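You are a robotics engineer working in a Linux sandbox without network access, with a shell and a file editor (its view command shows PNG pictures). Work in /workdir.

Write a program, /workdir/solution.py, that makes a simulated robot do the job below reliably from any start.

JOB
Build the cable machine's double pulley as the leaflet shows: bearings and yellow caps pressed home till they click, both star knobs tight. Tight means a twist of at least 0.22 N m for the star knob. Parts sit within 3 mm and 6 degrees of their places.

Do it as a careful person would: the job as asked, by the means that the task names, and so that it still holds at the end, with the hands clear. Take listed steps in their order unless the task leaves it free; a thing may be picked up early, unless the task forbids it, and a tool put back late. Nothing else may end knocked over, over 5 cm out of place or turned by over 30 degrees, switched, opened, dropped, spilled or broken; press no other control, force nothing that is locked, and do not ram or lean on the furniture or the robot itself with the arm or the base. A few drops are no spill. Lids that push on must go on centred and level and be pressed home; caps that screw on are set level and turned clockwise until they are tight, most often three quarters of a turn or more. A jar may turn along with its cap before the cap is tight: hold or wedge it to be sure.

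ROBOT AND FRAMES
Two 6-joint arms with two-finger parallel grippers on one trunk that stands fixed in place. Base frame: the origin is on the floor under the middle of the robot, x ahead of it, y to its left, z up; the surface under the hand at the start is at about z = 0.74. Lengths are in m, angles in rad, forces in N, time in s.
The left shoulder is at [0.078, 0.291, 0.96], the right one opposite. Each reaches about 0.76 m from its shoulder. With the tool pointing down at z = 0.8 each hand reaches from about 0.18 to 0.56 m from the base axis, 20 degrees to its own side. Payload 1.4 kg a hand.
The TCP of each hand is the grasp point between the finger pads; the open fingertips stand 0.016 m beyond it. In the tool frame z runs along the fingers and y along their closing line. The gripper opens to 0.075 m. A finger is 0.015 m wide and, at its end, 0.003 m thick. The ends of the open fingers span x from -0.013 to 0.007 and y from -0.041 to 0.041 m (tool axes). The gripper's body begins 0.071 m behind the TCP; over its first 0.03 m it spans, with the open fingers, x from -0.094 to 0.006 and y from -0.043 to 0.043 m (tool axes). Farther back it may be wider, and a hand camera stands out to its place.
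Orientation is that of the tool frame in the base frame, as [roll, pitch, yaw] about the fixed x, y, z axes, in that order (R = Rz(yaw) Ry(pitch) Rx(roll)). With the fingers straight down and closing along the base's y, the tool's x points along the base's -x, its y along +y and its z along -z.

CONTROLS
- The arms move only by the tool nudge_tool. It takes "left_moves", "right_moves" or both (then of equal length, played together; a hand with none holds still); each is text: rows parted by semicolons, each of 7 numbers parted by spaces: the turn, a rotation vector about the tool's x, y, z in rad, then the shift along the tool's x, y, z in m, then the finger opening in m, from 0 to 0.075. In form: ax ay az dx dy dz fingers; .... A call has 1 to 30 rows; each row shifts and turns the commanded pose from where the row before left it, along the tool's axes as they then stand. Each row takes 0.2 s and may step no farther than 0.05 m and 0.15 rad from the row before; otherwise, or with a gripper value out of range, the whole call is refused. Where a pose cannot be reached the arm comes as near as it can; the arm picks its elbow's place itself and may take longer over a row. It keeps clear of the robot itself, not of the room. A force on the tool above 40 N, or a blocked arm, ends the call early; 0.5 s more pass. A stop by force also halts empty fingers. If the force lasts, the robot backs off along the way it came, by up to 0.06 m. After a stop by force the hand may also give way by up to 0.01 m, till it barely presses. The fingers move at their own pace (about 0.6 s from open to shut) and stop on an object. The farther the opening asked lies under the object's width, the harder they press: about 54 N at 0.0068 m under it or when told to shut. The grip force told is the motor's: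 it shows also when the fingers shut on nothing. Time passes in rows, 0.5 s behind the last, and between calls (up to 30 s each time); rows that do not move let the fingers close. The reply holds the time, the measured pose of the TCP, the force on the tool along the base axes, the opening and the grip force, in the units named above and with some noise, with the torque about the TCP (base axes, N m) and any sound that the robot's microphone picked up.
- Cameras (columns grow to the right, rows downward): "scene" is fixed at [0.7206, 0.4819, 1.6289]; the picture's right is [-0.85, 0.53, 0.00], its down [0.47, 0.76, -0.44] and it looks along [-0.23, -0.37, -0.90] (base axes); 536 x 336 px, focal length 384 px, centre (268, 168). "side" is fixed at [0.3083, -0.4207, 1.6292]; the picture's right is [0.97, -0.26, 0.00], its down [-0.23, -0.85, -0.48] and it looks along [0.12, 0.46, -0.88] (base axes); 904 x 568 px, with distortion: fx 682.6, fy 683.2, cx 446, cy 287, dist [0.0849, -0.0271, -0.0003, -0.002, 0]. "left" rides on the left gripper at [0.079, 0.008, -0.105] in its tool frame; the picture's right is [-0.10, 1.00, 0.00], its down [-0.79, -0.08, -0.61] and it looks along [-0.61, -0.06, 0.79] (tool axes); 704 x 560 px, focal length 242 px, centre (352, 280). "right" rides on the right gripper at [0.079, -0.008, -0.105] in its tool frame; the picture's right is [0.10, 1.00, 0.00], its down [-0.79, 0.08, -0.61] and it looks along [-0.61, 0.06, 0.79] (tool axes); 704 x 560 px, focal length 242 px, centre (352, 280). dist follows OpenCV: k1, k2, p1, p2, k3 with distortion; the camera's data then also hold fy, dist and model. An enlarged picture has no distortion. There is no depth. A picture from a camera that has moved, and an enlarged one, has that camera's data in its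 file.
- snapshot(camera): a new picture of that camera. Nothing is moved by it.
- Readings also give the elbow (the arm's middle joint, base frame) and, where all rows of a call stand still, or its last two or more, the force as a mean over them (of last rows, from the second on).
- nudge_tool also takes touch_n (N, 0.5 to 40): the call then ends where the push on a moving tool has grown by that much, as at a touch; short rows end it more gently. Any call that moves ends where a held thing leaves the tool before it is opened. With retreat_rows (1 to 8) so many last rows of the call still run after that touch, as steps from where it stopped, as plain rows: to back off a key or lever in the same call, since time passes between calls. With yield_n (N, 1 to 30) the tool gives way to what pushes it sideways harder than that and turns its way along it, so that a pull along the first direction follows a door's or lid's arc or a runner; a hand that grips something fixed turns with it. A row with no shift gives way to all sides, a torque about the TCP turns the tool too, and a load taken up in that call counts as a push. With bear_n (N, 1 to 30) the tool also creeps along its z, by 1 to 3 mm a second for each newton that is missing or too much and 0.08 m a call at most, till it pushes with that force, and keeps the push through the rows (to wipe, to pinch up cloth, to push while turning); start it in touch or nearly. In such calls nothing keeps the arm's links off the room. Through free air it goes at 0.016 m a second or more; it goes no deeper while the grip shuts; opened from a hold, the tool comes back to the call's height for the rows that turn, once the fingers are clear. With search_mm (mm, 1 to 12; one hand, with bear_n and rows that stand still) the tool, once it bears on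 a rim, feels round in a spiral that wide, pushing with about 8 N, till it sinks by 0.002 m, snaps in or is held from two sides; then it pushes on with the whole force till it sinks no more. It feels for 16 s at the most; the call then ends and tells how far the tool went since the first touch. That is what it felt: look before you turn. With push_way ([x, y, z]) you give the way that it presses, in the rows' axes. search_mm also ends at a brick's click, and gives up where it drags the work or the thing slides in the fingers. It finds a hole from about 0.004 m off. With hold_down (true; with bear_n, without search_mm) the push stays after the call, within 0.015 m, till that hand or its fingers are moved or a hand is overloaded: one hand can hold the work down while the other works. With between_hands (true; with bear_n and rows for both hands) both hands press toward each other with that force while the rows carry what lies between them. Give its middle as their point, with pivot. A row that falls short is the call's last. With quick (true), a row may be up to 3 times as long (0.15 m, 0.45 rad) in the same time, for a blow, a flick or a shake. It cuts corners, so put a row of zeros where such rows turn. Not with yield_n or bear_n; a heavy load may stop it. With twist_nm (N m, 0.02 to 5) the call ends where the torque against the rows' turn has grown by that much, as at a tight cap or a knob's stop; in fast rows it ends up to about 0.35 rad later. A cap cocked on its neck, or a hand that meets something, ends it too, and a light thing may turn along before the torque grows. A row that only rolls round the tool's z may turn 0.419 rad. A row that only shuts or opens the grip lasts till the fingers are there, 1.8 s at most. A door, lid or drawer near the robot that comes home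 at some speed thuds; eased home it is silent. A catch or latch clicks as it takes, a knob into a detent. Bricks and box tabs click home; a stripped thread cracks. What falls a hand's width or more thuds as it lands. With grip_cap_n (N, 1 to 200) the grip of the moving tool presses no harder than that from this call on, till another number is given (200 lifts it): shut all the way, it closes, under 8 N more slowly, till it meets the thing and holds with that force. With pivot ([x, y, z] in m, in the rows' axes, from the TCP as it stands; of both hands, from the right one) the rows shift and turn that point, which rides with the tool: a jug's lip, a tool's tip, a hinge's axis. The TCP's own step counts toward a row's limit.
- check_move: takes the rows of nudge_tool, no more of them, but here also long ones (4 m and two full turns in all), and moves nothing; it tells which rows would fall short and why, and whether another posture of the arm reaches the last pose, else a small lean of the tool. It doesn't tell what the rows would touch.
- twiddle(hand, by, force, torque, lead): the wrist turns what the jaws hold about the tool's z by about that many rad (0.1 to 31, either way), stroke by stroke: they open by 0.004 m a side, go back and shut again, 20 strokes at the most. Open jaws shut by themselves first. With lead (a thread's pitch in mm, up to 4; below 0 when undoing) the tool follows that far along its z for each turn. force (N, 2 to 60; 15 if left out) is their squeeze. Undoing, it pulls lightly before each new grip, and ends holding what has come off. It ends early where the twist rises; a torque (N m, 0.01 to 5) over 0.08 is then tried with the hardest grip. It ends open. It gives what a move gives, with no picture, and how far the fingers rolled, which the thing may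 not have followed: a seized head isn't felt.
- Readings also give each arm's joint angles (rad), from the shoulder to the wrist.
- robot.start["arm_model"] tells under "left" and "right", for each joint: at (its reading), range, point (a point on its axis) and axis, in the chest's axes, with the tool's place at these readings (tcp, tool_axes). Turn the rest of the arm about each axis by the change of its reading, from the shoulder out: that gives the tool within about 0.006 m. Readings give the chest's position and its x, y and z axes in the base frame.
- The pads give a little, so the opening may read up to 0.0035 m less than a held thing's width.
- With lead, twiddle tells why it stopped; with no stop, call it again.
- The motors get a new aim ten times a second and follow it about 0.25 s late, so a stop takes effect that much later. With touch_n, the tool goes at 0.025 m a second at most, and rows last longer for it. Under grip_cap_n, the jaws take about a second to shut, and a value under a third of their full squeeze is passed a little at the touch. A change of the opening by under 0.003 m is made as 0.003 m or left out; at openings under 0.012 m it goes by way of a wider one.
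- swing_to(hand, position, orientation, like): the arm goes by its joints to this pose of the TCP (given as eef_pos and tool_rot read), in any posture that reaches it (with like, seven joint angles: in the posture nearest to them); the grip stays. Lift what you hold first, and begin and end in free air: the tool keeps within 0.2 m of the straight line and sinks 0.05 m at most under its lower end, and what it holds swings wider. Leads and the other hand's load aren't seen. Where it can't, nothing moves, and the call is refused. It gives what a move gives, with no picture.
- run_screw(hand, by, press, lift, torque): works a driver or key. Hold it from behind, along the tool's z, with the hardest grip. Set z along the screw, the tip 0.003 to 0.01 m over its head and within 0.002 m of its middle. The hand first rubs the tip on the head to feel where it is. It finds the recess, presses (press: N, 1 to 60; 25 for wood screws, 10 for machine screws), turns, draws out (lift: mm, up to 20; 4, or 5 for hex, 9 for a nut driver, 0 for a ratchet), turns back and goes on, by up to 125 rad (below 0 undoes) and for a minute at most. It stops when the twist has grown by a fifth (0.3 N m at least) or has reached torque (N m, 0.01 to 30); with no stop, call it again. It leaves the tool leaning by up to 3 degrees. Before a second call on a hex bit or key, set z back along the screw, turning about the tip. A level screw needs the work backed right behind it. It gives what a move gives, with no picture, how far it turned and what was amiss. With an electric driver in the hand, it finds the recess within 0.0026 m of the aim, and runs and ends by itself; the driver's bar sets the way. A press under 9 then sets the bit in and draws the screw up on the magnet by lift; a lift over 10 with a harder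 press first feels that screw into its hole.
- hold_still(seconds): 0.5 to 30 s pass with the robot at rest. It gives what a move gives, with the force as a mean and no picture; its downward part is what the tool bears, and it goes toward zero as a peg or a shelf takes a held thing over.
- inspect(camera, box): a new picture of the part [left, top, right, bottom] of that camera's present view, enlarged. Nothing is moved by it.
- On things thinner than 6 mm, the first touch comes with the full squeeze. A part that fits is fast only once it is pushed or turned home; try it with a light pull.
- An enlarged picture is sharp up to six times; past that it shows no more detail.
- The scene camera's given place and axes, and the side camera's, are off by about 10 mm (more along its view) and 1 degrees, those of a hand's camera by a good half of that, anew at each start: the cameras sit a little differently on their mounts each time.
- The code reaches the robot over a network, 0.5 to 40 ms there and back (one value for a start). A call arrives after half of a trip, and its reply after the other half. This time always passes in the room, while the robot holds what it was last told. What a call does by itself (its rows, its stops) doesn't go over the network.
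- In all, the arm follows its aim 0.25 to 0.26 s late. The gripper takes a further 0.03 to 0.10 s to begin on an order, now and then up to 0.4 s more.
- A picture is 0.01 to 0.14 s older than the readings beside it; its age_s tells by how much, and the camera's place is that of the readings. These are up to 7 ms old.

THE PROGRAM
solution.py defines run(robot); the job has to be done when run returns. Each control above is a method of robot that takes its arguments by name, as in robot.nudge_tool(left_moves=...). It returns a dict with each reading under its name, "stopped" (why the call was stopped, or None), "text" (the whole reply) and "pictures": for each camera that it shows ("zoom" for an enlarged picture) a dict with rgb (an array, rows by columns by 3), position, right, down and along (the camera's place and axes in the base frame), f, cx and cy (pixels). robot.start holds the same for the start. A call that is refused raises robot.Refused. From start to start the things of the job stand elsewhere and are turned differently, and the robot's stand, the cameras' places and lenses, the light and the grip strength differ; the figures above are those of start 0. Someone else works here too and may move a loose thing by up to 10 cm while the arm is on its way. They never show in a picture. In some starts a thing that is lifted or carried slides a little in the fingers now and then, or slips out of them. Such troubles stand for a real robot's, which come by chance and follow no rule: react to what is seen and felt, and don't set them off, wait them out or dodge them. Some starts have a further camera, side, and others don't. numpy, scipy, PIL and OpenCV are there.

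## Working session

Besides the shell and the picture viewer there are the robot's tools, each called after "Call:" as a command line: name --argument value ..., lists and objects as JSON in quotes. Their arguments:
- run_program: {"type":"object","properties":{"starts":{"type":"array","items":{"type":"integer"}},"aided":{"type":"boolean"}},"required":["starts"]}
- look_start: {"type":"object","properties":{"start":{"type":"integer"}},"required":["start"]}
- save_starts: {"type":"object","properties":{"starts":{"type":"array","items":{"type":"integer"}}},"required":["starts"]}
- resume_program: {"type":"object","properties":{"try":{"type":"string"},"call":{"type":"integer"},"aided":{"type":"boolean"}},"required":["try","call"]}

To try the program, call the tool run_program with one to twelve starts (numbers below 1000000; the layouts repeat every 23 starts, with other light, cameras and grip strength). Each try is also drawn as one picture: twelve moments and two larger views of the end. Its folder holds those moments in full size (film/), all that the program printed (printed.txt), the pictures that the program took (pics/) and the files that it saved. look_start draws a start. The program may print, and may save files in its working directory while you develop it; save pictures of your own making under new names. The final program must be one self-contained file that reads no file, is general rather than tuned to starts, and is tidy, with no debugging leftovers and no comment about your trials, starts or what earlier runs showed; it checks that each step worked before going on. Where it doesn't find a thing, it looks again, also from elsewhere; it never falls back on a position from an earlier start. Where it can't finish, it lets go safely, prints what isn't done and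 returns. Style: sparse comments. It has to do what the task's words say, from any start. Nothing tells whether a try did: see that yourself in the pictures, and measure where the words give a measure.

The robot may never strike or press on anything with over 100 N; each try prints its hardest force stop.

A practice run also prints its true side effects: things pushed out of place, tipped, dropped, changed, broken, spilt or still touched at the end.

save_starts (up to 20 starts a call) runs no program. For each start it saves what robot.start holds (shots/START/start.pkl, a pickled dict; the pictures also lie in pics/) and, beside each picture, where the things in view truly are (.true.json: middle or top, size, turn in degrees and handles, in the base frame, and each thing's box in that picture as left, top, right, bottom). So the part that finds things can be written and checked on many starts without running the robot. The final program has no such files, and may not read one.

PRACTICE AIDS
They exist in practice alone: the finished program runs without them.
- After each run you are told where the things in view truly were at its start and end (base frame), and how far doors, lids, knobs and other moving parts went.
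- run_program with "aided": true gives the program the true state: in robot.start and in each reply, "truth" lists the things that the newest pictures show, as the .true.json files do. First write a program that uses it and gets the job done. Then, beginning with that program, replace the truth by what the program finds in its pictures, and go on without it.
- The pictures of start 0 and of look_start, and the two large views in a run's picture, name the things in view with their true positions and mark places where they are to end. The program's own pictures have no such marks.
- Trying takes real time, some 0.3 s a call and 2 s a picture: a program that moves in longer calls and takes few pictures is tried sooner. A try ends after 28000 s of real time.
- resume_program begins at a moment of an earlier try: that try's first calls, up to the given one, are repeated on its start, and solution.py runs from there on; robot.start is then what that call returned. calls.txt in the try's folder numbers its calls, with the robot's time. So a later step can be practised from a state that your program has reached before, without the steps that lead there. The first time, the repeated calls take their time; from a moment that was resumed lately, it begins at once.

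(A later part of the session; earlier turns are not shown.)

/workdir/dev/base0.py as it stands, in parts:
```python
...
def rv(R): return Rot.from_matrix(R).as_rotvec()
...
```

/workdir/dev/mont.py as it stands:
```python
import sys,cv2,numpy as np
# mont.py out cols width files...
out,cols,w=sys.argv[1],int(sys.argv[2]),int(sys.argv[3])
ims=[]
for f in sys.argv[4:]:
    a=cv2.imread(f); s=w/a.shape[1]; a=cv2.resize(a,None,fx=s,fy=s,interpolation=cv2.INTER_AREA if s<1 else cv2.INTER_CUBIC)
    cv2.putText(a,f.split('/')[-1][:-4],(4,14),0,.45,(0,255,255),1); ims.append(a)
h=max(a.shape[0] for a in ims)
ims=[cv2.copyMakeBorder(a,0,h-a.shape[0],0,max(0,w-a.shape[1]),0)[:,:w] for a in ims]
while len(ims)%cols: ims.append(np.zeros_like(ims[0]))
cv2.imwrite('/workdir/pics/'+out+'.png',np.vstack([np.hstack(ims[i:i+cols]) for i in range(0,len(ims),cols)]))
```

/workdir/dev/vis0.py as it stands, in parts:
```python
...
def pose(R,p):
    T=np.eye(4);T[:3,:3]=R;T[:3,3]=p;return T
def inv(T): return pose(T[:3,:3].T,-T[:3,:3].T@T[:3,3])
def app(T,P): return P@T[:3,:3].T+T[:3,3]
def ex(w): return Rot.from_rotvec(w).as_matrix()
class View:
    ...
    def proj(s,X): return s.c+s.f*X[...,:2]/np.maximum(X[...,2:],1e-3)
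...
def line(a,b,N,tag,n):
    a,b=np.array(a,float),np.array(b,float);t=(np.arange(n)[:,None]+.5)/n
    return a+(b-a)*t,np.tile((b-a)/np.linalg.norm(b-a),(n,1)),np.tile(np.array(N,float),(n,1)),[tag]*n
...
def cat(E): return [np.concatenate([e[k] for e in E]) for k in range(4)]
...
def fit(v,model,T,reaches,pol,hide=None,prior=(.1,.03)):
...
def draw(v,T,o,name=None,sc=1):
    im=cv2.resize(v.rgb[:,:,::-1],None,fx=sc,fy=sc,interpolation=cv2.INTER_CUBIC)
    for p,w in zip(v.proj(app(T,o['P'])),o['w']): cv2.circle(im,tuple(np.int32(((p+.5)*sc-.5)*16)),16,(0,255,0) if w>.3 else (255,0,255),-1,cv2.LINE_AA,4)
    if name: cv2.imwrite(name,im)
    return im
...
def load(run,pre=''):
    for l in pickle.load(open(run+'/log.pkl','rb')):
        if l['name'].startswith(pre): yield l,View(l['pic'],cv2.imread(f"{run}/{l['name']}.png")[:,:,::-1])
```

View /workdir/pics/m.png

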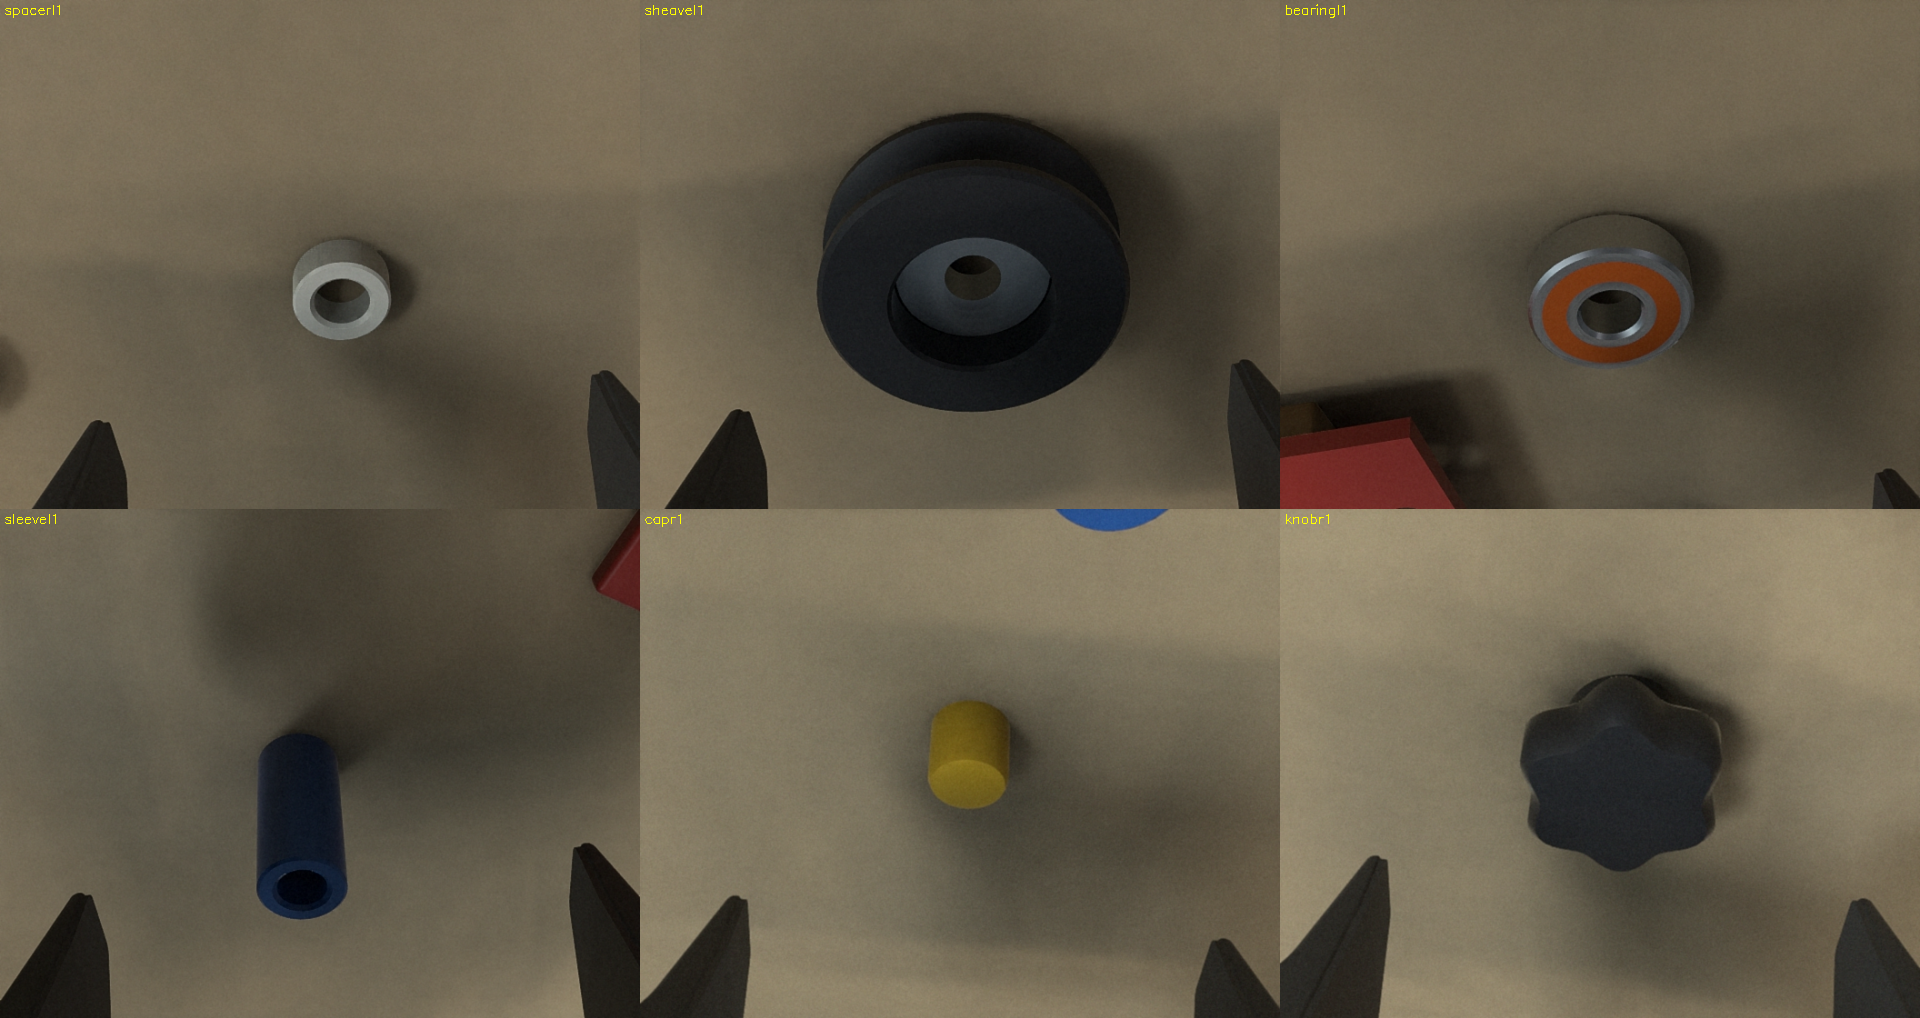

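```bash
cd /workdir/runs/007_start0; python3 - <<'E'
import cv2,numpy as np
a=cv2.imread('sleevel1.png');b=cv2.imread('knobr1.png');c=cv2.imread('own75.png');d=cv2.imread('own0.png')
def cr(i,x,y,w,h,s): 
    o=cv2.resize(i[y:y+h,x:x+w],None,fx=s,fy=s,interpolation=cv2.INTER_CUBIC); return np.uint8(255*(o/255.)**.55)
print(a.shape,b.shape)
o=np.hstack([cr(a,0,410,150,150,3),cr(a,554,355,150,150,3),cr(b,0,370,150,150,3),cr(b,554,410,150,150,3)])
o2=np.hstack([cr(c,0,220,300,300,2),cr(c,404,190,300,300,2),cr(d,214,220,300,300,2)])
cv2.imwrite('/workdir/pics/m.png',np.vstack([o,o2]))
E
```

```text
(560, 704, 3) (560, 704, 3)
```

View /workdir/pics/m.png

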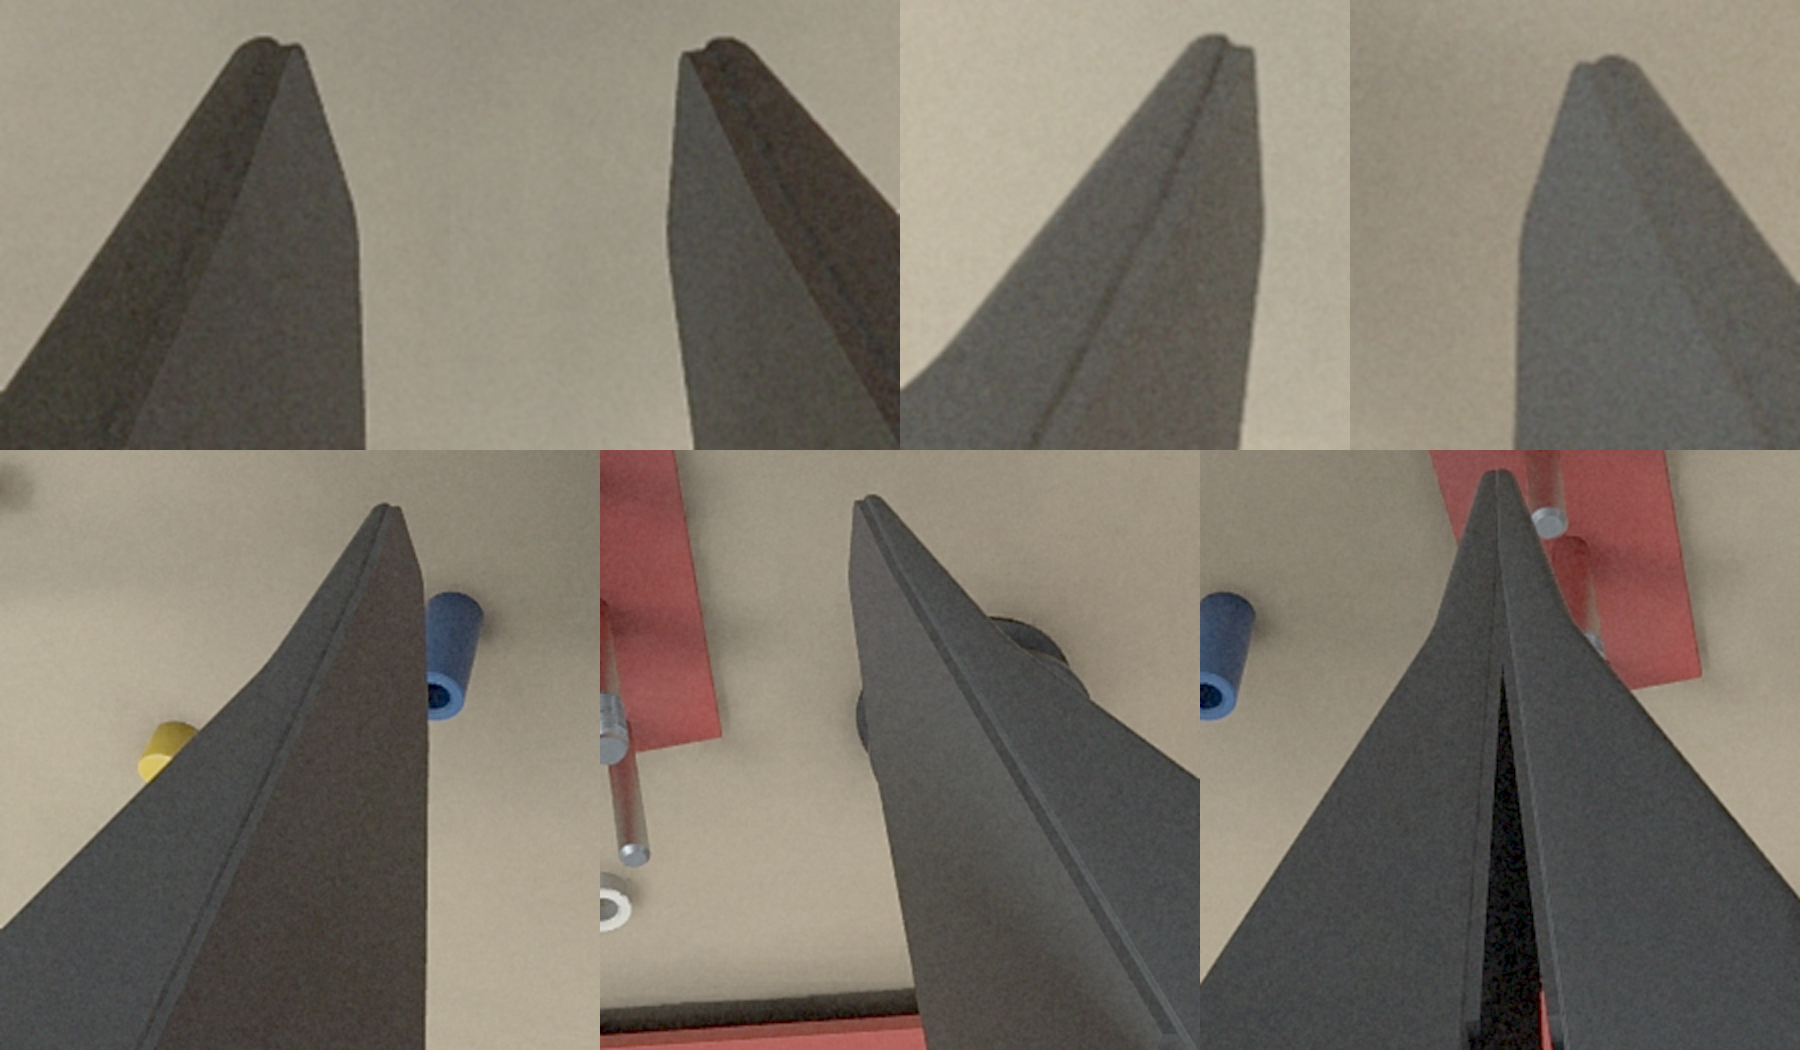

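```bash
cd /workdir/dev; cat > calf.py <<'E'
from vis0 import *
import glob
dims=dict(xa=.006,ya=.003,xb=.006,yb=.0055,xb2=.006,yb2=.0075,xc=.006,yc=.017,zd=.0155,ze=.0155,xf=-.008,xg=-.028,yg=0.,xt=.006)
def finger(d,g):
    def m(c):
        E=[]
        for s in (-1,1):
            P=lambda x,y,z:[x,s*(g/2+y),z]
            E+=[line(P(d['xa'],d['ya'],.014),P(d['xb'],d['yb'],-.004),[0,s,0],'a',14),
                line(P(d['xb2'],d['yb2'],-.010),P(d['xc'],d['yc'],-.028),[0,s,0],'b',14),
                line(P(d['xt'],.0012,.016),P(d['xt'],.0022,.016),[0,0,1],'t',5)]
            if g>.02: E+=[line(P(.004,0,d['zd']),P(-.004,0,d['ze']),[0,-s,0],'c',10),
                line(P(d['xf'],0,.0135),P(d['xg'],d['yg'],-.006),[0,-s,0],'d',14)]
        return E,[]
    return m
pol={k:'dark' for k in 'abcdt'}
G={}
for run in ('../runs/007_start0','../runs/007_start2'):
  for l,v in load(run):
    if l['name'] in('fw','fz','fz0') or (l['name'].endswith('w')): continue
    X=inv(pose(l['R'],l['p']))@v.T
    G.setdefault((run,l['h']),[]).append((v,l['w'],X))
for s in range(12):
    d=pickle.load(open(f'../shots/{s}/start.pkl','rb'))
    for h in('left','right'):
        v=View(d['pictures'][h],d['pictures'][h]['rgb']);X=inv(pose(Rot.from_euler('xyz',d[h+'_tool_rot']).as_matrix(),d[h+'_eef_pos']))@v.T
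        G[s,h]=[(v,d[h+'_gripper_width'],X)]
for h in('left','right'):
    Xs=np.array([x[2] for k,g in G.items() if k[1]==h and len(g)==1 for x in g]);print(h,Xs.mean(0),Xs.std(0).max())
M={}
for k,g in G.items():
    h=k[1]
    X0=np.mean([x[2] for kk,gg in G.items() if kk[1]==h and len(gg)==1 for x in gg],0);U,_,V=np.linalg.svd(X0[:3,:3]);X0[:3,:3]=U@V
    # zoom views look along the same axes?
    g[:]=[(v,w,X) for v,w,X in g]
    M[k]=[X0,inv(X0)]
print([np.round(rv(x[2][:3,:3].T@M[k][0][:3,:3]),3) for k,g in G.items() for x in g[:1]][:6])
names=list(dims)
for it in range(9):
    A=0;b=0;Q=[]
    for k,g in G.items():
        X0,T=M[k];H=0;gr=0;n=len(names)
        if it==0:
            v,w,_=sorted(g,key=lambda x:x[0].f)[0];sc=v.f/242
            T,o=fit(v,finger(dims,w),T,[20*sc,10*sc,5*sc],pol,None,(.01,.005))
        for v,w,_ in g:
            sc=v.f/242
            T1,o=fit(v,finger(dims,w),T,[max(4,[5,4,3,3,2,2,2,2,2][it]*sc)],pol,None,(.005,.001)) if 1 else 0
            if len(o['idx'])<10: continue
            Q.append(o['q'])
            res=lambda d,T:np.sum((v.proj(app(T,cat(finger(d,w)(0)[0])[0][o['idx']]))-o['u'])*o['n'],1)
            r=res(dims,T);J=[(res({**dims,kk:dims[kk]+1e-5},T)-r)/1e-5 for kk in names]
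            for j in range(6):
                dx=np.eye(6)[j]*1e-5;J.append((res(dims,pose(ex(dx[:3])@T[:3,:3],T[:3,3]+dx[3:]))-r)/1e-5)
            J=np.array(J).T;ww=o['w']/(1+(r/(3 if it<3 else 1))**2)/1.5**2
            H=H+J.T@(J*ww[:,None]);gr=gr+J.T@(ww*r)
        T0=inv(X0);L=np.diag([.01**-2]*3+[.005**-2]*3);x0=np.r_[rv(T[:3,:3]@T0[:3,:3].T),T[:3,3]-T0[:3,3]]
        H[n:,n:]+=L;gr[n:]+=L@x0
        S=H[:n,n:]@np.linalg.inv(H[n:,n:]);A=A+H[:n,:n]-S@H[n:,:n];b=b+gr[:n]-S@gr[n:]
        M[k]=[X0,T,H,gr]
    D0=dict(xa=.006,xb=.006,xb2=.006,xc=.006,xt=.006,zd=.0155)
    for i,k in enumerate(names):
        if k in D0: wt=1/.0003**2*(10 if k in('xt','zd') else 1);A[i,i]+=wt;b[i]+=wt*(dims[k]-D0[k])
    dd=-np.linalg.solve(A+np.eye(n)*1e5,b)
    for k,dx in zip(names,dd): dims[k]+=dx
    for k in G:
        X0,T,H,gr=M[k];dx=-np.linalg.solve(H[n:,n:],gr[n:]+H[n:,:n]@dd);M[k]=[X0,pose(ex(dx[:3])@T[:3,:3],T[:3,3]+dx[3:])]
    print(np.round(np.percentile(Q,[0,10,50,90]),2),{k:round(float(x)*1e3,2) for k,x in dims.items()})
E=[]
for k in G:
    X0,T=M[k];D=inv(X0)@inv(T);E.append(np.r_[rv(D[:3,:3]),D[:3,3]]*1e3)
    if len(G[k])>1 or k[0] in(0,2): print(k,np.round(E[-1],1))
print(np.mean(E,0),np.std(E,0))
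i=0
for k,g in G.items():
    for v,w,_ in g[-5:]:
        T,o=fit(v,finger(dims,w),M[k][1],[4],pol,None,(1e-5,1e-6));draw(v,T,o,f'/tmp/g{i:02d}.png');i+=1
E
python3 calf.py; python3 mont.py m 3 600 /tmp/g0{0,2,4,8}.png /tmp/g1{3,8}.png
```

```text
left [[-0.0978 -0.7869 -0.6092  0.0793]
 [ 0.9952 -0.0772 -0.0599  0.0077]
 [ 0.0001 -0.6122  0.7907 -0.1044]
 [ 0.      0.      0.      1.    ]] 0.0011255637089077472
right [[ 0.0974 -0.7871 -0.6091  0.0792]
 [ 0.9952  0.0771  0.0595 -0.0076]
 [ 0.0001 -0.612   0.7909 -0.106 ]
 [ 0.      0.      0.      1.    ]] 0.001108717692584988
[array([-0.002, -0.   ,  0.   ]), array([ 0.001, -0.001, -0.   ]), array([ 0.002,  0.   , -0.001]), array([0., 0., 0.]), array([-0.001, -0.001,  0.001]), array([-0.   , -0.001,  0.   ])]
[0.13 0.4  0.59 0.73] {'xa': 6.05, 'ya': 3.14, 'xb': 6.28, 'yb': 5.96, 'xb2': 5.99, 'yb2': 7.22, 'xc': 6.15, 'yc': 16.53, 'zd': 15.53, 'ze': 15.47, 'xf': -6.63, 'xg': -24.82, 'yg': 0.17, 'xt': 5.94}
[0.14 0.64 0.82 0.95] {'xa': 6.16, 'ya': 3.07, 'xb': 6.16, 'yb': 6.22, 'xb2': 6.13, 'yb2': 7.01, 'xc': 6.15, 'yc': 15.99, 'zd': 15.54, 'ze': 15.5, 'xf': -6.73, 'xg': -24.19, 'yg': 0.2, 'xt': 5.93}
[0.13 0.74 0.88 0.97] {'xa': 6.25, 'ya': 3.01, 'xb': 6.14, 'yb': 6.32, 'xb2': 6.16, 'yb2': 7.02, 'xc': 6.02, 'yc': 15.53, 'zd': 15.54, 'ze': 15.48, 'xf': -6.74, 'xg': -23.89, 'yg': 0.19, 'xt': 5.94}
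[0.12 0.75 0.96 0.99] {'xa': 6.25, 'ya': 3.0, 'xb': 6.13, 'yb': 6.35, 'xb2': 6.17, 'yb2': 7.11, 'xc': 6.09, 'yc': 14.91, 'zd': 15.53, 'ze': 15.47, 'xf': -6.73, 'xg': -23.71, 'yg': 0.17, 'xt': 5.93}
[0.14 0.82 0.97 1.  ] {'xa': 6.24, 'ya': 2.99, 'xb': 6.12, 'yb': 6.33, 'xb2': 6.2, 'yb2': 7.04, 'xc': 6.22, 'yc': 14.61, 'zd': 15.54, 'ze': 15.49, 'xf': -6.78, 'xg': -23.64, 'yg': 0.14, 'xt': 5.92}
[0.14 0.82 0.97 1.  ] {'xa': 6.23, 'ya': 2.99, 'xb': 6.12, 'yb': 6.33, 'xb2': 6.2, 'yb2': 7.03, 'xc': 6.24, 'yc': 14.55, 'zd': 15.54, 'ze': 15.49, 'xf': -6.78, 'xg': -23.58, 'yg': 0.12, 'xt': 5.92}
[0.14 0.82 0.98 1.  ] {'xa': 6.23, 'ya': 2.99, 'xb': 6.12, 'yb': 6.32, 'xb2': 6.2, 'yb2': 7.03, 'xc': 6.24, 'yc': 14.54, 'zd': 15.54, 'ze': 15.5, 'xf': -6.78, 'xg': -23.53, 'yg': 0.11, 'xt': 5.92}
[0.15 0.82 0.98 1.  ] {'xa': 6.23, 'ya': 2.99, 'xb': 6.11, 'yb': 6.32, 'xb2': 6.2, 'yb2': 7.03, 'xc': 6.24, 'yc': 14.54, 'zd': 15.54, 'ze': 15.5, 'xf': -6.78, 'xg': -23.49, 'yg': 0.1, 'xt': 5.92}
[0.15 0.82 0.97 1.  ] {'xa': 6.23, 'ya': 2.99, 'xb': 6.12, 'yb': 6.32, 'xb2': 6.2, 'yb2': 7.03, 'xc': 6.23, 'yc': 14.54, 'zd': 15.54, 'ze': 15.5, 'xf': -6.78, 'xg': -23.48, 'yg': 0.1, 'xt': 5.92}
('../runs/007_start0', 'left') [ 4.6 -4.1 14.1 -1.9 -1.7  4. ]
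('../runs/007_start0', 'right') [-4.1 -9.8 -5.1 -2.9 -1.5  0.1]
('../runs/007_start2', 'left') [ 2.1 -6.9  4.5 -0.3 -1.9 -2.7]
('../runs/007_start2', 'right') [-1.9  5.4 -1.5  3.1  1.8 -0.5]
(0, 'left') [ 4.5  1.5 10.9 -2.8 -1.8  4.1]
(0, 'right') [ 0.3 -3.1 -4.8 -3.8 -1.3  0.7]
(2, 'left') [ 3.4 -0.   2.  -1.4 -2.  -2.3]
(2, 'right') [ 0.7  0.7 -0.1  3.8  2.  -0.3]
[ 0.7682 -0.6153  0.8988  0.031  -0.488   0.2326] [2.4493 2.7269 4.7818 2.8512 2.3839 3.6678]
```

View /workdir/pics/m.png

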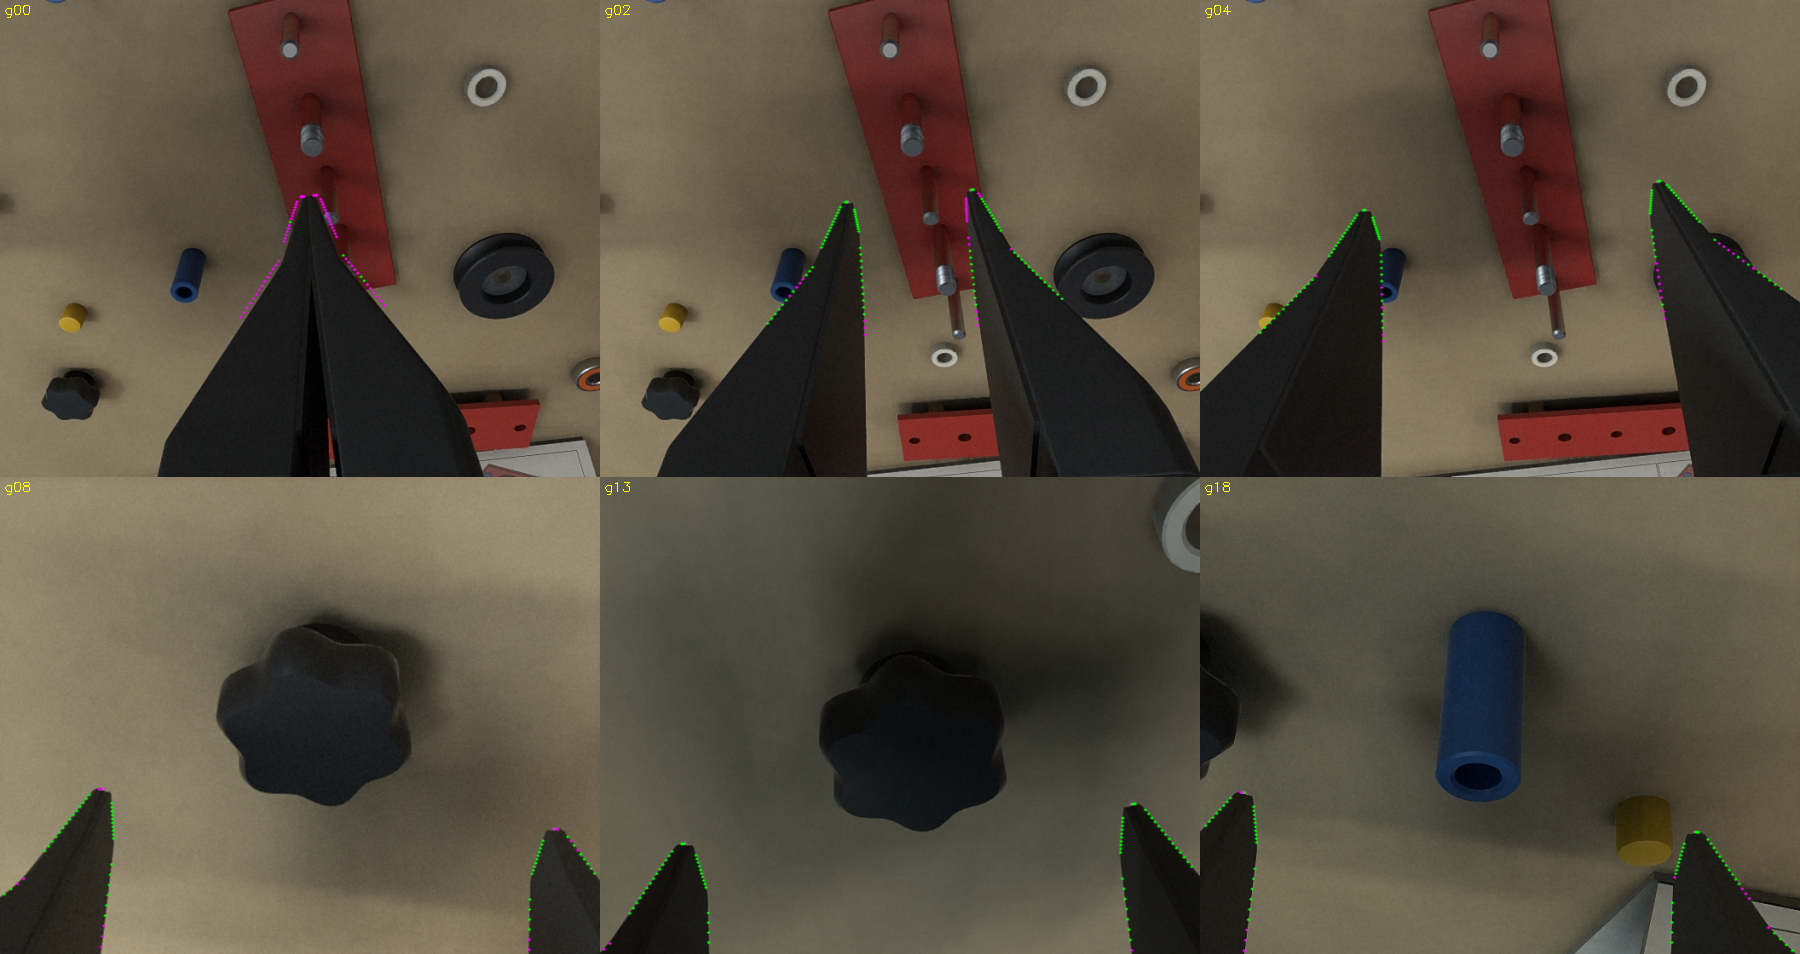

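```bash
cd /workdir/dev; cat cal3.py; python3 cal3.py 2>&1 | tail -30
```

```text
from vis0 import *
from scipy.optimize import least_squares
D=pickle.load(open('cal1.pkl','rb'))
I=[0,1,3,4,5,6]
def grav(h,q):
    # potential-energy gradient with rough link masses
    def U(q):
        p,R=fk(h,q);e=.264*np.cos(q[1]);w=e+(ry(q[1]+q[3]-np.pi/2)@[.245,0,.06])[2]
        return 9.81*(1.2*e/2+.9*(e+w)/2+.45*w+.8*((p+R@[-.04,0,-.12])[2]))
    return np.array([-(U(q+1e-5*np.eye(7)[i])-U(q))/1e-5 for i in I])
f=lambda v:' '.join('%6.1f'%x for x in v)
for run in ('start0','start2'):
  for h in ('left','right'):
    d=[x for x in D if x[4].endswith(run) and x[0]['h']==h and x[5]>.8]
    Q=[ik(h,x[0]['p'],x[0]['R']) for x in d];G=[grav(h,q) for q in Q]
    X0=inv(pose(d[0][0]['R'],d[0][0]['p']))@d[0][1]
    keys=sorted({tuple(x[3][:2,3]) for x in d})
    def res(x,full=False):
        r=[]
        for (l,Tc,T,Tp,_,q,H),qr,g in zip(d,Q,G):
            qt=qr.copy();qt[I]+=x[:6]+x[6:12]*g
            p,R=fk(h,qt);k=18+3*keys.index(tuple(Tp[:2,3]))
            Tp=pose(rz(x[k+2])@Tp[:3,:3],Tp[:3,3]+[x[k],x[k+1],0])
            M=Tp@inv(T)@inv(X0@pose(ex(x[12:15]),x[15:18]))
            r.append(np.r_[(M[:3,3]-p)/.0004,rv(M[:3,:3]@R.T)/.002])
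        if full: return np.array(r)*np.r_[[.4]*3,[2]*3]
        return np.r_[np.ravel(r),x/np.r_[[.02]*3,[.05]*3,[.003]*3,[.02]*3,[.01]*3,[.005]*3,[.0004,.0004,.005]*len(keys)]]
    s=least_squares(res,np.zeros(18+3*len(keys)),x_scale=.01)
    print(run,h,'off',f(s.x[:6]*1e3),'comp',f(s.x[6:12]*1e3),'mount',f(s.x[12:18]*1e3),'plate',f(s.x[18:]*1e3))
    r=res(s.x,True);print('   rms mm/mrad',r.std(0).round(2),'max',np.abs(r).max(0).round(2), 'grav',np.mean(G,0).round(2))
start0 left off   -7.7   23.5  -27.9   30.3   -1.0  -54.1 comp    0.0   -0.8    1.3   13.9   -1.3   -1.9 mount   10.3   -0.0    5.0   -3.4   -1.7    4.4 plate   -0.9    0.4    6.8
   rms mm/mrad [0.52 0.88 0.43 1.6  1.69 2.76] max [1.05 1.36 0.9  3.59 3.29 4.99] grav [-0.    8.14  4.15  0.21  0.    0.  ]
start0 right off   16.5  -50.9   31.2  -35.8   31.2   54.3 comp    0.0    2.0    3.0    4.4   36.3    3.7 mount   -1.1  -13.5   -6.5   -2.6   -4.4    2.0 plate    1.1    0.3    5.8    0.3    0.9    8.9
   rms mm/mrad [0.83 1.08 0.45 1.39 1.31 3.76] max [1.56 1.81 0.79 3.31 3.45 7.39] grav [-0.    9.91  4.42  0.3   0.    0.  ]
start2 left off    7.0  -37.1   10.5  -23.6   10.9    0.6 comp   -0.0    1.7    3.1   11.7   30.6    2.2 mount    8.7   -2.7   -1.7   -1.0   -3.7   -0.6 plate    1.3   -0.7    3.6
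   rms mm/mrad [0.51 0.98 0.35 1.92 1.31 2.83] max [1.02 2.05 0.86 3.86 3.18 5.19] grav [ 0.    9.68  4.32  0.2  -0.    0.  ]
start2 right off    2.6  -12.6   19.0  -27.8   -2.3    1.7 comp    0.0    0.3    2.0   -7.1   45.2    4.0 mount    0.7   -1.2   -3.3    4.0    3.3   -1.6 plate    1.3    1.1   -0.8
   rms mm/mrad [0.84 0.53 0.29 1.61 1.07 2.59] max [1.34 1.34 0.48 3.57 3.43 6.9 ] grav [ 0.   10.58  4.53  0.36  0.    0.  ]
```

```bash
cd /workdir; cat > dev/lay.py <<'E'
import json,glob,numpy as np,cv2,pickle
def layout(s):
    out=[]
    for f in glob.glob(f'/workdir/shots/{s}/pics/*.true.json'):
        d=json.load(open(f))
        for t in (d if isinstance(d,list) else d.get('things',[])):
            if not any(t['name']==o['name'] and np.allclose(t['centre'],o['centre'],atol=.003) for o in out): out.append(t)
    return out
if __name__=='__main__':
  ims=[]
  for s in range(12):
    im=np.full((360,480,3),255,np.uint8);P=lambda x,y:(int(240-y*380),int(350-x*380))
    for y in(.3,-.3):
        cv2.circle(im,P(.06,y),4,(0,0,0),-1)
        for r in(.5,.6): cv2.circle(im,P(.06,y),int(r*380),(200,200,200),1)
    for t in layout(s):
        c=t['centre'];n=t['name']
        col={'axle plate':(0,0,200),'cover plate':(120,120,255),'axle spacer':(150,150,150),'cable sheave':(0,0,0),'guard sleeve':(255,0,0),'ball bearing':(0,140,255),'star knob':(0,120,0),'post cap':(0,220,220)}[n]
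        if 'plate' in n:
            a=np.radians(t['yaw']);R=np.array([[np.cos(a),-np.sin(a)],[np.sin(a),np.cos(a)]])
            cv2.fillPoly(im,[np.array([P(*(R@[u*.092,v*.028]+c[:2])) for u,v in((1,1),(1,-1),(-1,-1),(-1,1))])],col)
        else: cv2.circle(im,P(*c[:2]),int(t['size'][0]*190),col,-1)
    cv2.putText(im,str(s),(5,20),0,.7,(0,0,0),2);cv2.rectangle(im,(0,0),(479,359),(0,0,0),1);ims.append(im)
  cv2.imwrite('/workdir/pics/m.png',np.vstack([np.hstack(ims[i:i+4]) for i in(0,4,8)]))
E
python3 dev/lay.py; python3 dev/mont.py m2 4 480 $(for s in 0 1 2 3 4 5 6 7 8 9 10 11; do ls shots/$s/pics/*scene.png; done)
```

```text
(no output)
```

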